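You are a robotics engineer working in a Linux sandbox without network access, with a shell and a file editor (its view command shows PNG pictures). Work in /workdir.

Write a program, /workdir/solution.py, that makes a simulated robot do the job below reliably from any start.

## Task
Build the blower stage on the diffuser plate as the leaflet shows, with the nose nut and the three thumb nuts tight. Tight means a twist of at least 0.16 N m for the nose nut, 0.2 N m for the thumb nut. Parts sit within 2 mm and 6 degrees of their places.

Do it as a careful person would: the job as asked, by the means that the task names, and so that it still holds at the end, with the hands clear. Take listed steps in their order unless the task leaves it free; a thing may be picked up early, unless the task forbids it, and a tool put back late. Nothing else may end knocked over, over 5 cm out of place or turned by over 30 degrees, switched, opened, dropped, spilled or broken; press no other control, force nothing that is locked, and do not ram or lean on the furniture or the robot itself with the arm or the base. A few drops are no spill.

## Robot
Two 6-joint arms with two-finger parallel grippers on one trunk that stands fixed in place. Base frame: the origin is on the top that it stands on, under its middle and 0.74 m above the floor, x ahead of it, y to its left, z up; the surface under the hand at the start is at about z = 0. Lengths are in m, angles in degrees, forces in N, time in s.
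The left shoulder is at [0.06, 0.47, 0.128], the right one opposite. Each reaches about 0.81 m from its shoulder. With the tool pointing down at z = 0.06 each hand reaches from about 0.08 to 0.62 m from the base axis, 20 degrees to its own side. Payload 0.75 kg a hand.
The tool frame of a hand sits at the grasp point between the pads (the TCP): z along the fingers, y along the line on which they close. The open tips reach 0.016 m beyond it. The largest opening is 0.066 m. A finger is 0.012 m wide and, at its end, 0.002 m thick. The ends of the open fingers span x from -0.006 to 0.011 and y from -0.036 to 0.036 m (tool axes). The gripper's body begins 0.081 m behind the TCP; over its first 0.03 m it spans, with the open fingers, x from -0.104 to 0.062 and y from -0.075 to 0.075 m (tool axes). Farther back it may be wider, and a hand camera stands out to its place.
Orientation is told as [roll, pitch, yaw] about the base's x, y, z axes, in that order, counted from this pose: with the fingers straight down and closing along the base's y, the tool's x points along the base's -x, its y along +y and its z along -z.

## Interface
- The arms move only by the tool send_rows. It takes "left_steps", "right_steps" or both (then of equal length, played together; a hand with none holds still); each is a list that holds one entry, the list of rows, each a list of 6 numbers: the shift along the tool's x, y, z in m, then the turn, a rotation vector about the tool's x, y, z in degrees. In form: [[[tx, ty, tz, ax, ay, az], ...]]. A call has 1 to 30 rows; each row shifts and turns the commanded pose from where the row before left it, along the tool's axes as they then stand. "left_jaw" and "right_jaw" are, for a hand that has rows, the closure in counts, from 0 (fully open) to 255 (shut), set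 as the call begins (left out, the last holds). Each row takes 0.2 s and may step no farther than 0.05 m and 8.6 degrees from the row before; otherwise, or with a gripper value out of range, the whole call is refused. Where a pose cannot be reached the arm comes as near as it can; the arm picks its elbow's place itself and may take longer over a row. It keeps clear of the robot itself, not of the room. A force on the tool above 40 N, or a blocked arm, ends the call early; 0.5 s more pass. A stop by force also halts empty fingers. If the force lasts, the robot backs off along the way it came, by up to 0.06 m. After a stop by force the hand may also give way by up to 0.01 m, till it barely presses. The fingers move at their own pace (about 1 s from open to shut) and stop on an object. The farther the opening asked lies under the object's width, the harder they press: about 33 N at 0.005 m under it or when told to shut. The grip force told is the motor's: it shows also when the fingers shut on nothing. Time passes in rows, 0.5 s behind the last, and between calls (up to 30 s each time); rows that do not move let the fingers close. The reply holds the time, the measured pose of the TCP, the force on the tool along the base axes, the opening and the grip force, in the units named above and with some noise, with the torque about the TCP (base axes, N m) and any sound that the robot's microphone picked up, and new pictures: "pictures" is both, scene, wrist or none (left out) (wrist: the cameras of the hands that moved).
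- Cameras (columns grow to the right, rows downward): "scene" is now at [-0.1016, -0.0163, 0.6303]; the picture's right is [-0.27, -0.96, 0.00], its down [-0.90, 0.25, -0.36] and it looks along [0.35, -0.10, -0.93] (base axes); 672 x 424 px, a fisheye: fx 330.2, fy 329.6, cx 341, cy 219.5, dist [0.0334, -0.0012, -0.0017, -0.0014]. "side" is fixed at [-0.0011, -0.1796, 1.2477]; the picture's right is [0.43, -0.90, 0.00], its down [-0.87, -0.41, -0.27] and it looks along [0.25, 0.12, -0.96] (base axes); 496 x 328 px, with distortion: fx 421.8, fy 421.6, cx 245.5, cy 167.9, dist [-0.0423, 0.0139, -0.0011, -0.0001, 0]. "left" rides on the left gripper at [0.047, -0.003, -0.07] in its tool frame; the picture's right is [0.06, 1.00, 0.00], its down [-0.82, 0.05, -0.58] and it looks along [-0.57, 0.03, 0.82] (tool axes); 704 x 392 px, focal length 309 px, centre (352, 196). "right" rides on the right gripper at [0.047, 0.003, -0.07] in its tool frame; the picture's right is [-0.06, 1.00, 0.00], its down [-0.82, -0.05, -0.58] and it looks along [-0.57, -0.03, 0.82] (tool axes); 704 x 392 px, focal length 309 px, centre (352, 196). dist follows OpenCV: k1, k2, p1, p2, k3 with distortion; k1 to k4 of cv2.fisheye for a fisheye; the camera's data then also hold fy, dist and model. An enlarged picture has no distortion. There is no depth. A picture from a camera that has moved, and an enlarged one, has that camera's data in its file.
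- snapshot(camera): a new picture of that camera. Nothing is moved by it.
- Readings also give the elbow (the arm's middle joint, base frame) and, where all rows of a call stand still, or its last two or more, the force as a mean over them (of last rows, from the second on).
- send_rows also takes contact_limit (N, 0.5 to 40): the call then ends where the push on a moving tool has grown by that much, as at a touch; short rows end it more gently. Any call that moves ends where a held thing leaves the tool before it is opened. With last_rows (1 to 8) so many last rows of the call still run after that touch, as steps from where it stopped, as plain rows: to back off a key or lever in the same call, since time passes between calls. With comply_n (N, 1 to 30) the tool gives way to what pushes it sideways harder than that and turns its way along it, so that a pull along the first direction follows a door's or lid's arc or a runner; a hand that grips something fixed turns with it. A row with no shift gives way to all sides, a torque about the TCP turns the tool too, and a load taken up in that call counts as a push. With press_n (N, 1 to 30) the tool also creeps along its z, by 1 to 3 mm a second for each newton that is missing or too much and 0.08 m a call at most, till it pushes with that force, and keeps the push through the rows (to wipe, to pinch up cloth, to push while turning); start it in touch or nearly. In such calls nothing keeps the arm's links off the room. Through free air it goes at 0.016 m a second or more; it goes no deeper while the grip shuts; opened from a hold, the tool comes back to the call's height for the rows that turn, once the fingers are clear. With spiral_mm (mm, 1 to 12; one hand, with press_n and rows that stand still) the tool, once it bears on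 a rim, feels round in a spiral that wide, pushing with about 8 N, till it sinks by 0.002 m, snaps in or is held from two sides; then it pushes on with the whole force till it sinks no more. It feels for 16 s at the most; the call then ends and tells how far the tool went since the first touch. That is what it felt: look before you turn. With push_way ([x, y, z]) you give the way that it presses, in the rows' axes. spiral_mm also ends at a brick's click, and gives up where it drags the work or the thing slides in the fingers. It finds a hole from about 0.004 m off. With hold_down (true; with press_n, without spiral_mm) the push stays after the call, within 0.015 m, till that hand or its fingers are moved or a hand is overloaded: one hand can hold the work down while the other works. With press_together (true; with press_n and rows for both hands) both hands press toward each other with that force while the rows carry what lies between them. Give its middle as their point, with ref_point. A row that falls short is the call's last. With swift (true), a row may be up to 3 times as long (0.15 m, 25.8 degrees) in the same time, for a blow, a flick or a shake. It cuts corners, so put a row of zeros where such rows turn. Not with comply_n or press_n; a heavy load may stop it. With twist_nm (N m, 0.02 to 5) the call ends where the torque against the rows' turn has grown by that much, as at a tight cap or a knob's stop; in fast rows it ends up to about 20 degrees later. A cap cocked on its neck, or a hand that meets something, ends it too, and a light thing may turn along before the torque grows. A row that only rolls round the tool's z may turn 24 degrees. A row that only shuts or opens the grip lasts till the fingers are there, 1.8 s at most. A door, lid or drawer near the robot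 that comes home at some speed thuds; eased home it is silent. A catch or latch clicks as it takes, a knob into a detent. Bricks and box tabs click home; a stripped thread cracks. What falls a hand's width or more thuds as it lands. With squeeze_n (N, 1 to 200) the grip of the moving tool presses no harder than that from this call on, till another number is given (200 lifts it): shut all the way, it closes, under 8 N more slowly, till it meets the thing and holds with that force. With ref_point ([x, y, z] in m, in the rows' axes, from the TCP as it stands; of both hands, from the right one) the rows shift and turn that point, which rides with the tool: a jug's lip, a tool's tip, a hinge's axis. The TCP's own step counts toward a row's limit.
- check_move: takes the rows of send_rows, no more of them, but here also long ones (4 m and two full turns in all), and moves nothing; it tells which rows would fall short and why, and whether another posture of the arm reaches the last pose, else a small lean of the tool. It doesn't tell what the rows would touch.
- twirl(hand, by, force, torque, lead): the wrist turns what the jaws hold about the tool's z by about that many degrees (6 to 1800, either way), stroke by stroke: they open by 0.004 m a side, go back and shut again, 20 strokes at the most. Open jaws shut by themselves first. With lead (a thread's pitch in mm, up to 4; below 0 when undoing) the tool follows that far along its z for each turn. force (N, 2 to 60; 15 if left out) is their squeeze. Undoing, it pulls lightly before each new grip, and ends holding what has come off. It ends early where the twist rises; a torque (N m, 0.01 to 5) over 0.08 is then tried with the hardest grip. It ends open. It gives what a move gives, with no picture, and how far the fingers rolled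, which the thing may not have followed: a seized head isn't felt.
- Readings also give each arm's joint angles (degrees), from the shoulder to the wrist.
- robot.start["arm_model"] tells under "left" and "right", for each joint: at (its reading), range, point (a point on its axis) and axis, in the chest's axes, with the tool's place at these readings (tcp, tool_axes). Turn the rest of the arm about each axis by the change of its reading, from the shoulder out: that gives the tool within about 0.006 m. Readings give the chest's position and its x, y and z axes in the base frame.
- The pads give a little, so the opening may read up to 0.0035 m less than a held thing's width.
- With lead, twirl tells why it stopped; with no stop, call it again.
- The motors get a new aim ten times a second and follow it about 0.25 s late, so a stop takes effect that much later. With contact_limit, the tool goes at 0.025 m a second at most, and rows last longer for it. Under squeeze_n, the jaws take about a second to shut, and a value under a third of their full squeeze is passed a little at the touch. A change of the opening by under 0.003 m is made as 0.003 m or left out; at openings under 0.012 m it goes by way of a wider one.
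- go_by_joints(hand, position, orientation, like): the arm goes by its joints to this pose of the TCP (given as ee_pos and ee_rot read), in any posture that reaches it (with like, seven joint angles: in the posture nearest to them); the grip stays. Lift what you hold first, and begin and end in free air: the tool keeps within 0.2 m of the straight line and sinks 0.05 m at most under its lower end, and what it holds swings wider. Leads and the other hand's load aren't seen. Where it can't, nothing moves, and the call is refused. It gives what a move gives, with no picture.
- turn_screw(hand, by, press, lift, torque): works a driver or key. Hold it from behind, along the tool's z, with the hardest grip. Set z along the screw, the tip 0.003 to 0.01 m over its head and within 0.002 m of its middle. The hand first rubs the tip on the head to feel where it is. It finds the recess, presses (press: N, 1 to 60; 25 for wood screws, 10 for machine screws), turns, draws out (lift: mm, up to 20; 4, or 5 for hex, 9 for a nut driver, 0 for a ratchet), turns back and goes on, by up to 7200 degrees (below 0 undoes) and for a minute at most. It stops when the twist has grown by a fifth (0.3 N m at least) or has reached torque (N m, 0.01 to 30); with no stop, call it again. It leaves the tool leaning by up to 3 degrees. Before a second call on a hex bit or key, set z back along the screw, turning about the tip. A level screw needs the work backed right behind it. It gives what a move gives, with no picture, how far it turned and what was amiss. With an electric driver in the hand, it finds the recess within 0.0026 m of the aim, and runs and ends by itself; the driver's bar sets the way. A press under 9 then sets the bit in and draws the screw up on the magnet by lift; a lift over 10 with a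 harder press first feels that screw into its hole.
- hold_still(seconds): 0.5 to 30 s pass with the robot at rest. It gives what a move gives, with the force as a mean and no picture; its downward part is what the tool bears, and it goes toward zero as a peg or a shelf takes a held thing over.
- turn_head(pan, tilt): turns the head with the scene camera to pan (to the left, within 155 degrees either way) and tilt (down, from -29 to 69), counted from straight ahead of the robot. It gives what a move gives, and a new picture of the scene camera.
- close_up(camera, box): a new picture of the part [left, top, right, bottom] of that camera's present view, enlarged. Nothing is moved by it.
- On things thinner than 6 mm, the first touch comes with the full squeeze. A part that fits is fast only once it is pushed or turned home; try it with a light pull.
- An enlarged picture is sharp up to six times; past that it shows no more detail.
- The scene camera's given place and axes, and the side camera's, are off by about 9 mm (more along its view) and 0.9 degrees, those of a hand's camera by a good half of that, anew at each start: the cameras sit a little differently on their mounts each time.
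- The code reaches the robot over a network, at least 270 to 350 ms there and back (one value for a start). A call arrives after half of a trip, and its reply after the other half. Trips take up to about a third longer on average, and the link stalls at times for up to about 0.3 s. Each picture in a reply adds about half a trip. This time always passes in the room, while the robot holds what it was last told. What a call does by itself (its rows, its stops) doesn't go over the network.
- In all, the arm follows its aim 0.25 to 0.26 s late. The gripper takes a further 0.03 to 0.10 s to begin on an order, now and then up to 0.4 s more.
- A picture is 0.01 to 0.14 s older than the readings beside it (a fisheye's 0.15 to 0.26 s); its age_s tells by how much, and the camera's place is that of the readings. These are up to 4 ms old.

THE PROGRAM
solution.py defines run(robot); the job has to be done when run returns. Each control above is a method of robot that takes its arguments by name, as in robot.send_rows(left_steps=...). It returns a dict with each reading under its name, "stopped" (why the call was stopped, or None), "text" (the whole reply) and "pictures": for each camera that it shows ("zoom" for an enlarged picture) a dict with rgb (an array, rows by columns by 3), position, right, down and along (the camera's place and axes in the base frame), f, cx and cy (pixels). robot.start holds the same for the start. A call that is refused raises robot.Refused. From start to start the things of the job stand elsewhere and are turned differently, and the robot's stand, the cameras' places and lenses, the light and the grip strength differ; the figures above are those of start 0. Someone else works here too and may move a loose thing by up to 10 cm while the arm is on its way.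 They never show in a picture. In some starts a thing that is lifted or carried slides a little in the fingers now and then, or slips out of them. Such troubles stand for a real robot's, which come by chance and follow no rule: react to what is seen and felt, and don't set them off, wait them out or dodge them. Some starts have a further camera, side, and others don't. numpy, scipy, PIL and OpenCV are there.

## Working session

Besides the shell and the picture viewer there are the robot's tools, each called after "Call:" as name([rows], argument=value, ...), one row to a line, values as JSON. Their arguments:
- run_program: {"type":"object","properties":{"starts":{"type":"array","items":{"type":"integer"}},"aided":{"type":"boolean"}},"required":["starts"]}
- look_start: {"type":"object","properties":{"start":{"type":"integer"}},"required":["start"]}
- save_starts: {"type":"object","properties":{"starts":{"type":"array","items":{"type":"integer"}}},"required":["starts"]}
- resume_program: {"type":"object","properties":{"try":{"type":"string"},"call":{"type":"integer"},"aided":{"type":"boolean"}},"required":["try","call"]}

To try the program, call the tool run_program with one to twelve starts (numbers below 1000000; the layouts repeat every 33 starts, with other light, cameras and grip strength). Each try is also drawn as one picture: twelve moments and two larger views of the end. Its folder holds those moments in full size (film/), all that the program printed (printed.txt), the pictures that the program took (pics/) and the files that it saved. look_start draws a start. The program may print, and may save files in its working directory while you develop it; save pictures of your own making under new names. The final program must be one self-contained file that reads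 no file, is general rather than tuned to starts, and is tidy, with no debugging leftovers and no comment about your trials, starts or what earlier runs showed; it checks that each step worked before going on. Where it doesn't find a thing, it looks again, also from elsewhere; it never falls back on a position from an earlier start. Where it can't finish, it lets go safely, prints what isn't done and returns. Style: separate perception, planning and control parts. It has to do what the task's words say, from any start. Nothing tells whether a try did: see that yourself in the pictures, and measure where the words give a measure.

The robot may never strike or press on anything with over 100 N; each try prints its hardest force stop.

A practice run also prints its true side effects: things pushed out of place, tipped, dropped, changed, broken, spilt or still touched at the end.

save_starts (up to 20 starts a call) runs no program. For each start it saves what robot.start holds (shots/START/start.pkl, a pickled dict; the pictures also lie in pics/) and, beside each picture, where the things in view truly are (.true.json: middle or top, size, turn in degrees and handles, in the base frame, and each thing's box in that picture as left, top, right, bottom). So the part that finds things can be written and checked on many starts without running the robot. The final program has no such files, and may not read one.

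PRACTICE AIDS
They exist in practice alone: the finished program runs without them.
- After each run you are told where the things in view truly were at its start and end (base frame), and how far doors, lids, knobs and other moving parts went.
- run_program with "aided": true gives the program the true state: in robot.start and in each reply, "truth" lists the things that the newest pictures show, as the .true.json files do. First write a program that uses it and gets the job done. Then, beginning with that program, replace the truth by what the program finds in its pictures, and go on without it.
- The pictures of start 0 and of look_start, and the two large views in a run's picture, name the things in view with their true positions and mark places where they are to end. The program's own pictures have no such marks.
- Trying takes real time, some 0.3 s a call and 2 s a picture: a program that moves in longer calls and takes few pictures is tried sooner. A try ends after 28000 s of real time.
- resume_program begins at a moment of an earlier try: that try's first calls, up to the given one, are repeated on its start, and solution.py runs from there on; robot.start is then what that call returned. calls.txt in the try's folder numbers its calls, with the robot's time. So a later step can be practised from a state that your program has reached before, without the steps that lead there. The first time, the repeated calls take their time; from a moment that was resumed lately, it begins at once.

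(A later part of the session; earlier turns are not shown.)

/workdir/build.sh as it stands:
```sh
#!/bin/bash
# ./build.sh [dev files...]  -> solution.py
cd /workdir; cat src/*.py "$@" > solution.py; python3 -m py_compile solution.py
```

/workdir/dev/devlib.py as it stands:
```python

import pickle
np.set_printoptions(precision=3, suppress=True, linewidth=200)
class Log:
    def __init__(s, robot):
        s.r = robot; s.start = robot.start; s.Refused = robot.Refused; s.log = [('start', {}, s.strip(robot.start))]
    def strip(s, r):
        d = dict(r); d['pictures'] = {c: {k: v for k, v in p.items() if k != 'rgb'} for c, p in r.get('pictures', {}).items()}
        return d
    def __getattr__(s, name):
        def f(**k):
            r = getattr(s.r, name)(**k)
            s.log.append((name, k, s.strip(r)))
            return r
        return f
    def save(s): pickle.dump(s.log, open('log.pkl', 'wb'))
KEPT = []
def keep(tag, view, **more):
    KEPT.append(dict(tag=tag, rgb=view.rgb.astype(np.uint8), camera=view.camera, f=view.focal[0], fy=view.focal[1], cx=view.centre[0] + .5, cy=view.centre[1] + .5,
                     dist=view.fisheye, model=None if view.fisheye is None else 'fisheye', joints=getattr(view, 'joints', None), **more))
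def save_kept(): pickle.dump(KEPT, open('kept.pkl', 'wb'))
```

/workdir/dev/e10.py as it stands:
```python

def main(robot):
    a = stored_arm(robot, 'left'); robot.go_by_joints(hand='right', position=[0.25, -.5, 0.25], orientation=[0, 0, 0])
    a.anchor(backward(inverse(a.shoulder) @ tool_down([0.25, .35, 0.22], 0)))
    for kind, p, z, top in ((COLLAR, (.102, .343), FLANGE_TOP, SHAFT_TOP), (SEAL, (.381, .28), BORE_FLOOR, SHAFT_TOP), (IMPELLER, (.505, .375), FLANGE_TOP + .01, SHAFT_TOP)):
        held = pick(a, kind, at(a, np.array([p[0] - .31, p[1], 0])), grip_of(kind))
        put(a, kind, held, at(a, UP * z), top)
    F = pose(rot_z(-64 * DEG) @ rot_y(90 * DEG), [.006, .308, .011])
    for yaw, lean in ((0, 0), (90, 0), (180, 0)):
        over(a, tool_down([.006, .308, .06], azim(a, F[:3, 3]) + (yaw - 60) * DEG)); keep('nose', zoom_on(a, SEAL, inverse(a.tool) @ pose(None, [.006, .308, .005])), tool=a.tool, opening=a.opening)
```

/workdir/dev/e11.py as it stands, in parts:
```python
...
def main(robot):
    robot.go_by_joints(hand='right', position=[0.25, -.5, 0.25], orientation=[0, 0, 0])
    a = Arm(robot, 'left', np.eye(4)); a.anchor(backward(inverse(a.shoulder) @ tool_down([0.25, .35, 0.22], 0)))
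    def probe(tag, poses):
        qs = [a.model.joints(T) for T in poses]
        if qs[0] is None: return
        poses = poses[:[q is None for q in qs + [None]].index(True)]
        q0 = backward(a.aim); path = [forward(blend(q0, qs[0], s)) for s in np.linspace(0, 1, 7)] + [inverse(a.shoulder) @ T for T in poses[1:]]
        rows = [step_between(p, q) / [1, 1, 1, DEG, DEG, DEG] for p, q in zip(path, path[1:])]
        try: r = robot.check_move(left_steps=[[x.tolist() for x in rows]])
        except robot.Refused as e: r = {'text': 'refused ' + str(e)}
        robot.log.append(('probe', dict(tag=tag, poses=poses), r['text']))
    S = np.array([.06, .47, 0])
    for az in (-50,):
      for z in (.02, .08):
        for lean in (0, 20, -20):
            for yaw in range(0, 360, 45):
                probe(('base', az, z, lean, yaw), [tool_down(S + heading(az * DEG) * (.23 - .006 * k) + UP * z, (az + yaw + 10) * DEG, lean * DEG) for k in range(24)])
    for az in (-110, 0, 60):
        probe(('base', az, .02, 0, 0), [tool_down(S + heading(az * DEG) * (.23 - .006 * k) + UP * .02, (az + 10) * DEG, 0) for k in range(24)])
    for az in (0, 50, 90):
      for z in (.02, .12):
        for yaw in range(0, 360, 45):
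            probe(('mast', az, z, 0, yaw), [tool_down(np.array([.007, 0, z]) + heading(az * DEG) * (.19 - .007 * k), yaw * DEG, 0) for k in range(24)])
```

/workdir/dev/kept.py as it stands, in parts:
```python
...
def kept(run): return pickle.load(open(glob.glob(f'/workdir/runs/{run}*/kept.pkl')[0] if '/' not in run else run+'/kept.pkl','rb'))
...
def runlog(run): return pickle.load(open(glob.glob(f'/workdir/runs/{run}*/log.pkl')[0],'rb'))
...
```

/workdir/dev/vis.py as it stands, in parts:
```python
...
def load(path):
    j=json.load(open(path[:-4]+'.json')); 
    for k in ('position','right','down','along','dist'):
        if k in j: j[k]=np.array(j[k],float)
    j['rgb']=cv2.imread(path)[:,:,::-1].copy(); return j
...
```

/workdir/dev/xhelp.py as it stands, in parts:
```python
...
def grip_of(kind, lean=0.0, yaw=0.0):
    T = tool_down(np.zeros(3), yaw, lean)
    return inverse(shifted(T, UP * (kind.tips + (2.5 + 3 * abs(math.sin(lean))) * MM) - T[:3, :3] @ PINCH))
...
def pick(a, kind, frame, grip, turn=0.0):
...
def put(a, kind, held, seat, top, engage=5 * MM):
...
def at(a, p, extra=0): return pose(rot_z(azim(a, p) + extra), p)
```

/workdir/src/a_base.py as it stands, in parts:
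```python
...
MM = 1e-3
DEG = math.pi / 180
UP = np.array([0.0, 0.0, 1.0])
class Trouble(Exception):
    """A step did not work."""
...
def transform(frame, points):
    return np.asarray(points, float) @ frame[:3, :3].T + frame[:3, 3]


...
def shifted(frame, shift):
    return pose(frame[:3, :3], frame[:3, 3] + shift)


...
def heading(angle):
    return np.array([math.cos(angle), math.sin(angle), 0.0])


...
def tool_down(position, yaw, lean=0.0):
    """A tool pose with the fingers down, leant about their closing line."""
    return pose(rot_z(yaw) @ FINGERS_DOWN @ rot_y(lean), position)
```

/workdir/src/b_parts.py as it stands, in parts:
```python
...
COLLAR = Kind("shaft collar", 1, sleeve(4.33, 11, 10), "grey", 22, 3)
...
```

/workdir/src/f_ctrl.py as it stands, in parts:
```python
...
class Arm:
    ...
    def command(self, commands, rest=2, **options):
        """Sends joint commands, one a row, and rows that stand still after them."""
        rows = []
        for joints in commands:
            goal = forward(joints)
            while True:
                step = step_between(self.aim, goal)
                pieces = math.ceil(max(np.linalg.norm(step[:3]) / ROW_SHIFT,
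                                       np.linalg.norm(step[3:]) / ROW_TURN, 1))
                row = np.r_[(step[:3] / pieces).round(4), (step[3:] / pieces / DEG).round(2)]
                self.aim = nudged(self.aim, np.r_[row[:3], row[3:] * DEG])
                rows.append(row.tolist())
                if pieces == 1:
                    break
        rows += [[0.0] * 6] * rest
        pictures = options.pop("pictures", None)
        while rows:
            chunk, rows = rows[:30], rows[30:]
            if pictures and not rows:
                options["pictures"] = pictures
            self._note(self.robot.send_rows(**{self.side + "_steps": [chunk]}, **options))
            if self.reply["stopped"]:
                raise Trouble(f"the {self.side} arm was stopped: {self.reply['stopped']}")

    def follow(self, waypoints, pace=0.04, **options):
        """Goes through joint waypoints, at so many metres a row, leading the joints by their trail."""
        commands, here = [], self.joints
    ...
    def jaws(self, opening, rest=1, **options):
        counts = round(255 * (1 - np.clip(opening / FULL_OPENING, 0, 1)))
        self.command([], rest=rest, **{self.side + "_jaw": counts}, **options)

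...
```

```bash
cd /workdir && cat > /tmp/an.py <<'EOF'
exec(open('/workdir/dev/kept.py').read())
import re,collections
L=runlog('018'); P=[x for x in L if x[0]=='probe']
G=collections.defaultdict(list); D=[]
for _,k,t in P:
    tag=k['tag']; m=re.search(r"\(row (\d+): ([^;]*); short by ([\d.]+) m",t); r0,st=(.23,.006) if tag[0]=='base' else (.19,.007)
    if not m: G[tag[:4]].append(f'{tag[4]}:ok<{(r0-st*(len(k["poses"])-1))*1000:.0f}'); D.append((tag,k['poses'][-1],False)); continue
    row=int(m[1])-6; G[tag[:4]].append(f'{tag[4]}:{(r0-st*row+float(m[3]))*1000:.0f}'+('' if 'body' in m[2] and row>0 else '?'))
    if row>0 and 'body' in m[2]: D.append((tag,k['poses'][row-1],True))
for g,v in G.items(): print(g,' '.join(v))
pickle.dump(D,open('dev/guard.pkl','wb'))
EOF
python3 /tmp/an.py
```

```text
('base', -50, 0.02, 0) 0:146 45:181 90:180 135:157 180:159 225:180 270:180 315:157
('base', -50, 0.02, 20) 0:128 45:169 90:194 135:221 180:241? 225:201 270:175 315:135
('base', -50, 0.02, -20) 0:199 45:199 90:174 135:132 225:167 270:193 315:188
('base', -50, 0.08, 0) 0:132 45:158 90:158 135:134 180:127 225:155 270:160 315:138
('base', -50, 0.08, 20) 0:134 45:156 90:162 135:138 180:162 225:159 270:159 315:140
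('base', -50, 0.08, -20) 0:134 45:162 90:158 135:133 225:154 270:163 315:141
('base', -110, 0.02, 0) 0:138
('base', 0, 0.02, 0) 0:145
('base', 60, 0.02, 0) 0:133
('mast', 0, 0.02, 0) 0:80 45:90 90:ok<120 135:90 180:114 225:91 270:100 315:90
('mast', 0, 0.12, 0) 0:40 45:44 90:ok<120 135:32 180:81 225:33 270:54 315:44
('mast', 50, 0.02, 0) 0:95 45:86 90:ok<162 135:103 180:95 225:121 270:93 315:104
('mast', 50, 0.12, 0) 0:40 45:ok<29 90:ok<162 135:67 180:59 225:92 270:59 315:63
('mast', 90, 0.02, 0) 0:108 45:92 90:ok<99 135:100 180:108 225:93 270:133 315:101
('mast', 90, 0.12, 0) 0:80 45:68 90:ok<99 135:83 180:79 225:111 270:50 315:85
```

```bash
cd /workdir && python3 - <<'EOF'
s=open('dev/e11.py').read()
s=s[:s.index("    for az in (-50,)")]+'''    def tips(p, yaw, lean):
        T = tool_down(np.zeros(3), yaw * DEG, lean * DEG); return shifted(T, p - T[:3, :3] @ np.array([3.8, 0, 13]) * MM)
    for op in (.022, .05):
        a.jaws(op, rest=3)
        for z in (.008, .016):
            for lean in (0, 25, 45):
                for yaw in (0, -30, -60, -90):
                    probe(('base', op, z, lean, yaw), [tips(S + heading(-50 * DEG) * (.2 - .005 * k) + UP * z, -50 + yaw, lean) for k in range(24)])
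                for yaw in (0, -30, -60, -90):
                    probe(('mast', op, z, lean, yaw), [tips(np.array([.007, 0, z]) + heading(20 * DEG) * (.135 - .004 * k), 20 + yaw, lean) for k in range(24)])
        for az in range(-130, 100, 20):
            probe(('base', op, 'az', 0, az), [tips(S + heading(az * DEG) * (.2 - .005 * k) + UP * .008, az, 25) for k in range(24)])
'''
open('dev/e11.py','w').write(s)
EOF
./build.sh dev/devlib.py dev/e11.py; cat > /tmp/an.py <<'EOF'
exec(open('/workdir/dev/kept.py').read())
import re,collections
L=runlog('019'); P=[x for x in L if x[0]=='probe']
G=collections.defaultdict(list); D=[]
for _,k,t in P:
    tag=k['tag']; m=re.search(r"\(row (\d+): ([^;]*); short by ([\d.]+) m",t); r0,st=(.2,.005) if tag[0]=='base' else (.135,.004)
    if not m: G[tag[:4]].append(f'{tag[4]}:ok<{(r0-st*(len(k["poses"])-1))*1000:.0f}'); D.append((tag,k['poses'][-1],False)); continue
    row=int(m[1])-6; G[tag[:4]].append(f'{tag[4]}:{(r0-st*row+float(m[3]))*1000:.0f}'+('' if 'body' in m[2] and row>0 else '?'))
    if row>0 and 'body' in m[2]: D.append((tag,k['poses'][row-1],True))
for g,v in sorted(G.items(),key=str): print(g,' '.join(v))
pickle.dump(D,open('dev/guard2.pkl','wb'))
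EOF
```

```text
(no output)
```

Call:
run_program(starts=[22])

```text
start 22: the program ran to its end; ended at 49 s after 122 calls; force stops 0; side effects: none; picture: runs/019_start22/film.png
truly, at the start (base frame, m): diffuser vane middle [0.202, 0.222, 0.011], turned 4.0 degrees; diffuser vane middle [0.387, 0.369, 0.011], turned 100.0 degrees; diffuser vane middle [0.38, 0.501, 0.011], turned -57.0 degrees; diffuser vane middle [0.331, 0.44, 0.011], turned 151.0 degrees; diffuser vane middle [0.359, 0.309, 0.011], turned 8.0 degrees; diffuser vane middle [0.121, 0.137, 0.011], turned -22.0 degrees; diffuser vane middle [0.47, 0.273, 0.011], turned -149.0 degrees; diffuser vane middle [0.46, 0.074, 0.011], turned -168.0 degrees; diffuser vane middle [0.236, 0.312, 0.011], turned -161.0 degrees; shaft collar middle [0.303, 0.277, 0.005], turned -63.0 degrees; labyrinth seal middle [0.135, 0.352, 0.006], turned -147.0 degrees; stage impeller middle [0.461, 0.45, 0.023], turned -14.0 degrees; inlet shroud middle [0.218, -0.323, 0.023], turned 178.0 degrees; spacer sleeve middle [0.26, 0.262, 0.008], turned -39.0 degrees; spacer sleeve middle [0.066, 0.023, 0.008], turned 3.0 degrees; spacer sleeve middle [0.341, -0.087, 0.008], turned -106.0 degrees
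truly, at the end (base frame, m): diffuser vane middle [0.202, 0.222, 0.011], turned 4.0 degrees; diffuser vane middle [0.387, 0.369, 0.011], turned 100.0 degrees; diffuser vane middle [0.38, 0.501, 0.011], turned -57.0 degrees; diffuser vane middle [0.331, 0.44, 0.011], turned 151.0 degrees; diffuser vane middle [0.359, 0.309, 0.011], turned 8.0 degrees; diffuser vane middle [0.121, 0.137, 0.011], turned -22.0 degrees; diffuser vane middle [0.47, 0.273, 0.011], turned -149.0 degrees; diffuser vane middle [0.46, 0.074, 0.011], turned -168.0 degrees; diffuser vane middle [0.236, 0.312, 0.011], turned -161.0 degrees; shaft collar middle [0.303, 0.277, 0.005], turned -63.0 degrees; labyrinth seal middle [0.135, 0.352, 0.006], turned -147.0 degrees; stage impeller middle [0.461, 0.45, 0.023], turned -14.0 degrees; inlet shroud middle [0.218, -0.323, 0.023], turned 178.0 degrees; spacer sleeve middle [0.26, 0.262, 0.008], turned -39.0 degrees; spacer sleeve middle [0.066, 0.023, 0.008], turned 3.0 degrees; spacer sleeve middle [0.341, -0.087, 0.008], turned -106.0 degrees
```

```bash
cd /workdir && python3 /tmp/an.py
```

```text
('base', 0.022, 'az', 0) -130:124 -110:112 -90:110 -70:108 -50:115 -30:114 -10:110 10:115 30:117 50:115 70:107 90:111
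('base', 0.022, 0.008, 0) 0:140 -30:147 -60:160 -90:155
('base', 0.022, 0.008, 25) 0:115 -30:118 -60:139 -90:164
('base', 0.022, 0.008, 45) 0:105 -30:110 -60:124 -90:163
('base', 0.022, 0.016, 0) 0:140 -30:147 -60:160 -90:154
('base', 0.022, 0.016, 25) 0:117 -30:120 -60:138 -90:163
('base', 0.022, 0.016, 45) 0:110 -30:115 -60:127 -90:163
('base', 0.05, 'az', 0) -130:124 -110:108 -90:109 -70:108 -50:113 -30:110 -10:110 10:114 30:113 50:114 70:107 90:111
('base', 0.05, 0.008, 0) 0:135 -30:147 -60:170 -90:168
('base', 0.05, 0.008, 25) 0:113 -30:118 -60:145 -90:165
('base', 0.05, 0.008, 45) 0:103 -30:110 -60:132 -90:163
('base', 0.05, 0.016, 0) 0:135 -30:147 -60:170 -90:167
('base', 0.05, 0.016, 25) 0:115 -30:120 -60:145 -90:165
('base', 0.05, 0.016, 45) 0:109 -30:115 -60:135 -90:163
('mast', 0.022, 0.008, 0) 0:75 -30:74 -60:82 -90:95
('mast', 0.022, 0.008, 25) 0:46 -30:54 -60:67 -90:83
('mast', 0.022, 0.008, 45) 0:ok<43 -30:ok<43 -60:61 -90:ok<115
('mast', 0.022, 0.016, 0) 0:68 -30:69 -60:77 -90:93
('mast', 0.022, 0.016, 25) 0:48 -30:56 -60:67 -90:79
('mast', 0.022, 0.016, 45) 0:ok<43 -30:50 -60:62
('mast', 0.05, 0.008, 0) 0:75 -30:74 -60:92 -90:95
('mast', 0.05, 0.008, 25) 0:ok<43 -30:55 -60:76 -90:92
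('mast', 0.05, 0.008, 45) 0:ok<43 -30:ok<43 -60:68 -90:ok<115
('mast', 0.05, 0.016, 0) 0:68 -30:69 -60:88 -90:93
('mast', 0.05, 0.016, 25) 0:ok<43 -30:57 -60:76 -90:88
('mast', 0.05, 0.016, 45) 0:ok<43 -30:51 -60:71
```

```bash
cd /workdir && cat > /tmp/an.py <<'EOF'
exec(open('/workdir/dev/kept.py').read())
D=[(t,T,b,.066) for t,T,b in pickle.load(open('dev/guard.pkl','rb'))]+[(t,T,b,t[1]) for t,T,b in pickle.load(open('dev/guard2.pkl','rb'))]
def slab(z,x0,x1,y0,y1,n=4):
    c=np.array([[x0,y0,z],[x1,y0,z],[x1,y1,z],[x0,y1,z]],float); return np.vstack([np.linspace(a,b,n,endpoint=False) for a,b in zip(c,np.roll(c,-1,0))])
def cloud(op):
    f=[slab(z,-1.5+s*-16.5,9.8+s*11.2,3.5*s,2.2+s*19.8,3) for z,s in [(16-58*s,s) for s in (0,.08,.17,.3,.45,.6,.8,1)]]+[slab(z,-20,22,4,58,3) for z in (-45,-60,-75)]
    f=np.vstack(f)+[0,op*500,0]; f[:,1]=np.minimum(f[:,1],75)
    body=[slab(z,-104,62,-75,75,8) for z in (-81,-111)]+[slab(z,-50,50,-50,50,4) for z in (-140,-170,-200)]+[slab(-62,30,66,-22,22,3)]
    return np.vstack([f,f*[1,-1,1]]+body)*MM
def cyl(P,c,R,h):
    d=np.c_[np.hypot(P[:,0]-c[0],P[:,1]-c[1])-R,P[:,2]-h]; return np.minimum(d.max(1),0)+np.linalg.norm(np.maximum(d,0),axis=1)
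def cl(p,kind,T,op):
    P=transform(T,cloud(op)); p=p*MM
    if kind=='base': return min(cyl(P,(.06,.47),p[0],p[1]).min(),cyl(P,(.06,.47),p[2],p[3]).min())
    return min(cyl(P,(.007,0),p[0],p[1]).min(),(np.hypot(P[:,0]-p[3]+P[:,2]*p[4],P[:,1])-p[2]).min())
for kind,p0 in (('base',[110,20,80,170]),('mast',[55,10,30,7,170])):
    S=[d for d in D if d[0][0]==kind and d[2]]
    r=least_squares(lambda p:np.array([cl(p,kind,T,op)/MM for t,T,b,op in S]),np.array(p0,float),loss='soft_l1',f_scale=4)
    print(kind,r.x.round(1),r.fun.std().round(1),np.percentile(r.fun,[2,10,50,90,98]).round(1))
    print([(S[i][0][1:],round(r.fun[i])) for i in np.argsort(-abs(r.fun))[:14]])
EOF
python3 /tmp/an.py
```

```text
base [116.2   6.   88.1 116.4] 9.7 [-15.9 -13.4  -0.6  10.5  26.6]
[((-50, 0.08, 20, 0), 30), ((-50, 0.02, -20, 270), 28), ((-50, 0.02, 20, 90), 28), ((-50, 0.08, 0, 0), 24), ((-50, 0.02, 20, 135), -22), ((60, 0.02, 0, 0), -22), ((-50, 0.08, 20, 315), 22), ((-50, 0.08, -20, 135), 21), ((-50, 0.08, 0, 180), 21), ((-50, 0.08, 20, 45), 19), ((-50, 0.02, 0, 90), 17), ((-50, 0.02, 0, 270), 17), ((-110, 0.02, 0, 0), -16), ((-50, 0.08, -20, 225), 16)]
mast [410.4   3.9   4.2  53.5 340.9] 3.2 [-4.3 -1.4  0.1  2.7  6.9]
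[((50, 0.12, 0, 180), 21), ((0.022, 0.016, 25, -60), 7), ((0.05, 0.016, 25, -60), 7), ((0.022, 0.008, 45, -60), -6), ((0.05, 0.008, 45, -60), -6), ((0, 0.12, 0, 315), 5), ((0, 0.12, 0, 45), 5), ((50, 0.12, 0, 225), 4), ((0, 0.12, 0, 135), 3), ((0, 0.12, 0, 225), 3), ((50, 0.02, 0, 180), -3), ((90, 0.12, 0, 225), -3), ((0.022, 0.008, 25, 0), -2), ((0.022, 0.016, 25, -30), 2)]
```

```bash
cd /workdir
python3 - <<'EOF'
s=open('/workdir/dev/e10.py').read()
s=s.replace("""        held = pick(a, kind, at(a, np.array([p[0] - .31, p[1], 0])), grip_of(kind))
        put(a, kind, held, at(a, UP * z), top)""","""        held = pick(a, kind, at(a, np.array([p[0] - .31, p[1], 0])), grip_of(kind, 25 * DEG if kind is COLLAR else 0))
        put(a, kind, held, at(a, UP * z, 150 * DEG if kind is COLLAR else 0), top)""")
open('/workdir/dev/e10.py','w').write(s)
s=open('/workdir/src/f_ctrl.py').read()
s=s.replace("""                raise Trouble(f"the {self.side} arm was stopped: {self.reply['stopped']}")
""","""                raise Trouble(f"the {self.side} arm was stopped: {self.reply['stopped']}")
            if "out of reach" in self.reply["text"]:
                raise Trouble(f"the {self.side} arm fell short")
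""")
open('/workdir/src/f_ctrl.py','w').write(s)
EOF
./build.sh dev/devlib.py dev/cal0.py dev/xhelp.py dev/e10.py
```

```text
(no output)
```

Call:
run_program(starts=[0])

```text
start 0: the program ran to its end; ended at 148 s after 97 calls; force stops 0; side effects: none; picture: runs/020_start0/film.png
truly, at the start (base frame, m): diffuser vane middle [0.275, 0.259, 0.011], turned 97.0 degrees; diffuser vane middle [0.163, -0.071, 0.011], turned 149.0 degrees; diffuser vane middle [0.205, 0.182, 0.011], turned 92.0 degrees; diffuser vane middle [0.257, 0.445, 0.011], turned -103.0 degrees; diffuser vane middle [0.059, 0.068, 0.011], turned -85.0 degrees; diffuser vane middle [0.218, 0.232, 0.011], turned -6.0 degrees; diffuser vane middle [0.209, 0.397, 0.011], turned 137.0 degrees; diffuser vane middle [0.436, -0.143, 0.011], turned -77.0 degrees; diffuser vane middle [0.086, 0.226, 0.011], turned -164.0 degrees; shaft collar middle [0.102, 0.343, 0.005], turned -175.0 degrees; labyrinth seal middle [0.381, 0.28, 0.006], turned 106.0 degrees; stage impeller middle [0.505, 0.375, 0.023], turned 130.0 degrees; inlet shroud middle [0.397, -0.417, 0.023], turned -137.0 degrees; spacer sleeve middle [0.158, -0.174, 0.008], turned 70.0 degrees; spacer sleeve middle [0.087, -0.3, 0.008], turned -27.0 degrees; spacer sleeve middle [0.45, -0.068, 0.008], turned -170.0 degrees
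truly, at the end (base frame, m): diffuser vane middle [0.275, 0.259, 0.011], turned 97.0 degrees; diffuser vane middle [0.163, -0.071, 0.011], turned 149.0 degrees; diffuser vane middle [0.205, 0.182, 0.011], turned 92.0 degrees; diffuser vane middle [0.257, 0.445, 0.011], turned -103.0 degrees; diffuser vane middle [0.059, 0.068, 0.011], turned -85.0 degrees; diffuser vane middle [0.218, 0.232, 0.011], turned -6.0 degrees; diffuser vane middle [0.209, 0.397, 0.011], turned 137.0 degrees; diffuser vane middle [0.436, -0.143, 0.011], turned -77.0 degrees; diffuser vane middle [0.086, 0.226, 0.011], turned -164.0 degrees; shaft collar middle [0.31, 0.0, 0.041], turned -16.0 degrees; labyrinth seal middle [0.312, -0.003, 0.046], turned 73.0 degrees; stage impeller middle [0.31, 0.0, 0.083], turned 81.0 degrees; inlet shroud middle [0.397, -0.417, 0.023], turned -137.0 degrees; spacer sleeve middle [0.158, -0.174, 0.008], turned 70.0 degrees; spacer sleeve middle [0.087, -0.3, 0.008], turned -27.0 degrees; nose nut middle [0.316, 0.308, 0.011], turned -64.0 degrees
shaft collar pick [-0.1 -0.1 -0.7  0.1  0.1 -0.1] 0.98 [-208.4  342.6    0.2] 0.0205 16.1
 held 0.96 [ 0.5  0.1  0.1 -0.1  0.  -0. ]
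 try [-0.2 -0.2  6.8] [-0.2  0.3 -0.2 -0.1  0.3  0.1]
 try [-0.3 -1.5  3.5] [-1.3 -1.3  0.   0.3 -0.4 -0. ]
 try [-0.   1.   6.2] [ 0.9  1.4 -6.7  1.8 -2.4 -0.5]
 seat [ 1.2  0.9  0.5  0.3 -0.2 -0.3]
labyrinth seal pick [-0.5  1.  -1.1  0.1 -0.6 -0.2] 0.89 [ 70.5 280.8   0.2] 0.0396 76.8
 held 0.34 [-2.9  0.4  3.8  0.1  4.8 -0.1]
 try [-0.2  0.   4.5] [ 0.4 -0.1 -4.4  0.3  4.5 -0.4]
 seat [ 1.2 -0.5 10.7 -0.2 -0.5  0.4]
impeller pick [-0.8  0.7 -0.1 -0.1  0.  -0. ] 0.83 [194.1 374.9   0.3] 0.0172 114.5
 held 0.6 [ 0.1  0.4  0.2 -0.5 -0.2 -0.1]
 try [-0.4  0.1  2.9] [-0.6 -0.4 -4.6 -0.3  0.8  0.1]
 seat [ 1.2  0.  14.1  0.2 -0.7 -0.2]
```

```bash
cd /workdir && ls && cat build.sh && wc -l src/*.py dev/*.py
```

```text
__pycache__
build.sh
dev
mont.py
pics
runs
shots
solution.py
src
start0
v
#!/bin/bash
# ./build.sh [dev files...]  -> solution.py
cd /workdir; cat src/*.py "$@" > solution.py; python3 -m py_compile solution.py
   113 src/a_base.py
   160 src/b_parts.py
   131 src/c_kin.py
   278 src/d_see.py
   189 src/f_ctrl.py
    11 dev/an2.py
    48 dev/an3.py
    26 dev/an4.py
     9 dev/cal0.py
    21 dev/devlib.py
    22 dev/e1.py
    10 dev/e10.py
    30 dev/e11.py
    29 dev/e2.py
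    11 dev/e3.py
    17 dev/e4.py
    60 dev/e5.py
    18 dev/e6.py
    24 dev/e7.py
    27 dev/e8.py
    24 dev/e9.py
    32 dev/kept.py
    14 dev/m1.py
    32 dev/m2.py
    35 dev/m3.py
    18 dev/m4.py
    32 dev/m5.py
    25 dev/m6.py
    87 dev/platefit0.py
    83 dev/shapes0.py
    26 dev/vis.py
    50 dev/xhelp.py
    35 dev/xins.py
    80 dev/xlib.py
  1807 total
```

```bash
cd /workdir && cat src/a_base.py src/b_parts.py
```

```text
"""Builds the blower stage on the diffuser plate."""
import math

import cv2
import numpy as np
from scipy.ndimage import gaussian_filter1d
from scipy.optimize import least_squares
from scipy.spatial import ConvexHull
from scipy.spatial.transform import Rotation

MM = 1e-3
DEG = math.pi / 180
UP = np.array([0.0, 0.0, 1.0])


class Trouble(Exception):
    """A step did not work."""


# ======================================================================================
# Geometry. Poses are 4 x 4 matrices; lengths are in m and angles in radians.
# ======================================================================================

def rot(vector):
    return cv2.Rodrigues(np.asarray(vector, float))[0]


def rotvec(matrix):
    return Rotation.from_matrix(matrix).as_rotvec()


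def rot_x(angle):
    c, s = math.cos(angle), math.sin(angle)
    return np.array([[1, 0, 0], [0, c, -s], [0, s, c]])


def rot_y(angle):
    c, s = math.cos(angle), math.sin(angle)
    return np.array([[c, 0, s], [0, 1, 0], [-s, 0, c]])


def rot_z(angle):
    c, s = math.cos(angle), math.sin(angle)
    return np.array([[c, -s, 0], [s, c, 0], [0, 0, 1]])


def pose(rotation=None, position=(0, 0, 0)):
    matrix = np.eye(4)
    if rotation is not None:
        matrix[:3, :3] = rotation
    matrix[:3, 3] = position
    return matrix


def inverse(frame):
    return pose(frame[:3, :3].T, -frame[:3, :3].T @ frame[:3, 3])


def transform(frame, points):
    return np.asarray(points, float) @ frame[:3, :3].T + frame[:3, 3]


def nudged(frame, step):
    """The frame after a shift step[:3] and a turn step[3:], both in its own axes."""
    return frame @ pose(rot(step[3:]), step[:3])


def step_between(first, second):
    """The step that nudges the first frame into the second."""
    change = inverse(first) @ second
    return np.r_[change[:3, 3], rotvec(change[:3, :3])]


def shifted(frame, shift):
    return pose(frame[:3, :3], frame[:3, 3] + shift)


def raised(frame, height):
    return shifted(frame, UP * height)


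def heading(angle):
    return np.array([math.cos(angle), math.sin(angle), 0.0])


def yaw_of(frame):
    return math.atan2(frame[1, 0], frame[0, 0])


def tilt_of(frame):
    return math.acos(np.clip(frame[2, 2], -1, 1))


def wrap(angle, period=2 * math.pi):
    return (angle + period / 2) % period - period / 2


def unit(vectors):
    return vectors / np.maximum(np.linalg.norm(vectors, axis=-1, keepdims=True), 1e-12)


def circle(radius, height, count):
    angles = np.arange(count) * 2 * math.pi / count
    return np.c_[radius * np.cos(angles), radius * np.sin(angles), np.full(count, height)]


FINGERS_DOWN = np.diag([-1.0, 1.0, -1.0])


def tool_down(position, yaw, lean=0.0):
    """A tool pose with the fingers down, leant about their closing line."""
    return pose(rot_z(yaw) @ FINGERS_DOWN @ rot_y(lean), position)


def border(corners, spacing, margin=1.2 * MM):
    """Points along a closed polygon, and the way that it runs at each."""
    return joined([line(a, b, spacing, margin) for a, b in zip(corners, np.roll(corners, -1, 0))])


def line(first, second, spacing, margin):
    length = np.linalg.norm(second - first)
    margin = min(margin, length / 3)
    steps = np.linspace(margin, length - margin, max(2, round(length / spacing)))
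    return first + unit(second - first) * steps[:, None], np.tile(unit(second - first), (len(steps), 1))


def ring(radius, height, count):
    """Points along a level circle, anticlockwise, and the way that it runs at each."""
    points = circle(radius, height, count)
    return points, unit(np.cross(UP, points))


def joined(lines):
    return tuple(np.vstack(column) for column in zip(*lines))


def wedge(length, thin, thick, height=0.0):
    """The corners of a wedge, anticlockwise; its thick end points along x."""
    return np.array([[length / 2, -thick / 2, height], [length / 2, thick / 2, height],
                     [-length / 2, thin / 2, height], [-length / 2, -thin / 2, height]])


# ======================================================================================
# The things. The plate's frame is the world: its origin is on the bench under the shaft,
# and its x points to a stud. A part's origin is the middle of its underside.
# ======================================================================================

class Turned:
    """A part that is round about its z. Its profile is given as (radius, height) in mm."""

    CELL = 0.1 * MM

    def __init__(self, profile, rims=None):
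        self.profile = np.array(profile, float) * MM
        self.radius, self.height = self.profile.max(0)
        rims = self.profile if rims is None else self.profile[rims]
        self.lines = [ring(r, z, int(np.clip(r / (0.3 * MM), 24, 96))) for r, z in rims]
        self.hull = np.vstack([circle(r, z, 20) for r, z in self.profile])
        self.hull = self.hull[ConvexHull(self.hull).vertices]
        section = np.zeros((round(self.height / self.CELL) + 5, round(self.radius / self.CELL) + 3), np.uint8)
        cv2.fillPoly(section, [np.round((self.profile / self.CELL + [0, 2]) * 16).astype(np.int32)], 1, shift=4)
        self.section = cv2.erode(section, np.ones((3, 3), np.uint8))

    def edges(self, eye):
        """The rims and the outline that are seen from a point: their points and their ways."""
        lines = list(self.lines)
        distance, bearing = math.hypot(eye[0], eye[1]), math.atan2(eye[1], eye[0])
        for (r0, z0), (r1, z1) in zip(self.profile, self.profile[1:]):
            if z1 - z0 > 1.9 * MM:
                cosine = (r0 + (r1 - r0) * (eye[2] - z0) / (z1 - z0)) / max(distance, MM)
                for side in (-1, 1) if abs(cosine) < 1 else ():
                    way = heading(bearing + side * math.acos(cosine))
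                    lines.append(line(way * r0 + UP * z0, way * r1 + UP * z1, 1.5 * MM, 0.8 * MM))
        points, ways = joined(lines)
        rays = points[:, None] + unit(eye - points)[:, None] * np.geomspace(0.4 * MM, 80 * MM, 30)[:, None]
        rows = np.clip(rays[..., 2] / self.CELL + 2.5, 0, self.section.shape[0] - 1).astype(int)
        columns = np.clip(np.hypot(rays[..., 0], rays[..., 1]) / self.CELL + 0.5,
                          0, self.section.shape[1] - 1).astype(int)
        seen = ~self.section[rows, columns].any(1)
        return points[seen], ways[seen]


def sleeve(bore, radius, height):
    return Turned([(bore, 1), (bore + 1, 0), (radius - 1, 0), (radius, 1), (radius, height - 1),
                   (radius - 1, height), (bore + 1, height), (bore, height - 1)], [0, 2, 3, 4, 5, 6, 7])


class Shroud(Turned):
    """A disc with a neck, and three lugs for the studs."""

    def __init__(self):
        super().__init__([(40, 0), (80, 0), (80, 5.9), (38, 5.9), (27, 18), (27, 45), (26, 46), (24.2, 46),
                          (24, 18)], [2, 5, 7])
        top = 5.9 * MM
        points, ways = self.lines[0]
        between = abs(wrap(np.arctan2(points[:, 1], points[:, 0]), 120 * DEG)) > 13 * DEG
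        self.lines[0] = points[between], ways[between]
        points, ways = ring(12.1 * MM, top, 24)
        outer = points[:, 0] > 4 * MM
        lug = joined([ring(3.2 * MM, top, 12), (points[outer], ways[outer])]
                     + [line(np.array([3.8, 11.5 * side, 5.9]) * MM, np.array([-14, 15.5 * side, 5.9]) * MM,
                             2.5 * MM, 2 * MM) for side in (-1, 1)])
        for stud in STUDS:
            seat = pose(rot_z(math.atan2(stud[1], stud[0])), stud)
            self.lines.append((transform(seat, lug[0]), lug[1] @ seat[:3, :3].T))
            self.hull = np.vstack([self.hull, transform(seat, circle(12.1 * MM, top, 10))])
        self.radius = STUD_CIRCLE + 12.1 * MM


class Vane:
    """A wedge with chamfered top and bottom edges."""

    def __init__(self):
        self.radius, self.height = 20 * MM, 21 * MM
        inner, outer = np.array([36.3, 2.35, 10]) * MM, np.array([38, 4, 12]) * MM
        rings = [wedge(*inner), wedge(*outer, 1.25 * MM), wedge(*outer, 19.75 * MM), wedge(*inner, 21 * MM)]
        self.lines = joined([border(corners, 1.8 * MM) for corners in rings]
                            + [line(a, b, 1.8 * MM, 1.2 * MM) for a, b in zip(rings[1], rings[2])])
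        self.hull = np.vstack(rings)
        self.faces = ConvexHull(self.hull).equations

    def edges(self, eye):
        points, ways = self.lines
        ahead = points + unit(eye - points) * 0.5 * MM
        seen = (ahead @ self.faces[:, :3].T + self.faces[:, 3]).max(1) > 0
        return points[seen], ways[seen]


class Kind:
    """A kind of part: its shape, its colour, and its width and the fingertips' height where it is held."""

    def __init__(self, name, count, shape, colour, width, tips):
        self.name, self.count, self.shape, self.colour = name, count, shape, colour
        self.width, self.tips = width * MM, tips * MM


PLATE_TOP = 50 * MM
PLATE_RADIUS = 106 * MM
BORE_RADIUS, BORE_FLOOR = 42.85 * MM, 32 * MM
FLANGE_TOP, SHAFT_TOP, STUD_TOP = 35.5 * MM, 102.4 * MM, 89.5 * MM
POCKET_CORNERS = wedge(38.8 * MM, 4.72 * MM, 12.89 * MM)
POCKET_DEPTH = 6 * MM
POCKETS = [pose(rot_z((55.05 + 40 * k) * DEG), 60.4 * MM * heading((40 * k - 2.3) * DEG) + UP * PLATE_TOP)
           for k in range(9)]
STUD_CIRCLE = 94.05 * MM
STUDS = [STUD_CIRCLE * heading(120 * DEG * k) for k in range(3)]

VANE = Kind("diffuser vane", 9, Vane(), "brass", 38, 10)
COLLAR = Kind("shaft collar", 1, sleeve(4.33, 11, 10), "grey", 22, 3)
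SEAL = Kind("labyrinth seal", 1, sleeve(12.33, 20.5, 12), "orange", 41, 4)
IMPELLER = Kind("impeller", 1, Turned([(4.3, 0), (40, 0), (40, 4), (20, 8), (10, 22), (9, 32), (9, 45), (8, 46),
                                       (4.3, 46)], [2, 6, 7, 8]), "grey", 18, 36)
NOSE_NUT = Kind("nose nut", 1, Turned([(4.2, 1), (5.2, 0), (10, 0), (11, 1), (11, 12), (10, 16.2), (7.4, 20.4),
                                       (4.3, 23.9), (0, 26), (0, 13), (4.2, 13)], [0, 1, 2, 3, 4]), "red", 22, 3)
SPACER = Kind("spacer sleeve", 3, sleeve(3.35, 8, 16), "grey", 16, 5)
SHROUD = Kind("inlet shroud", 1, Shroud(), "blue", 54, 28)
THUMB_NUT = Kind("thumb nut", 3, Turned([(3.3, 0), (8, 0), (8, 4), (13, 4), (13, 13), (12, 14), (4.35, 14),
                                         (3.3, 13)], [1, 3, 4, 5, 6, 7]), "grey", 26, 5.5)
KINDS = [VANE, COLLAR, SEAL, IMPELLER, NOSE_NUT, SPACER, SHROUD, THUMB_NUT]

# The gripper, in the tool frame. A finger's y counts outward from its tip's inner face.
FULL_OPENING = 66 * MM
TIPS = np.array([3.8, 0, 15.5]) * MM
FINGER_BLADE = np.array([[x, y, z] for z, xs, ys in ((16, (-1.5, 9.8), (0, 2.2)), (-42, (-18, 21), (3.5, 22)))
                         for x in xs for y in ys]) * MM
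FINGER_ROOT = np.array([[x, y, z] for x in (-20, 22) for y in (4, 58) for z in (-39, -60)]) * MM


def fingers(tool, opening):
    """The convex pieces of the two fingers."""
    return [transform(tool, (piece + [0, opening / 2, 0]) * [1, side, 1])
            for piece in (FINGER_BLADE, FINGER_ROOT) for side in (-1, 1)]
```

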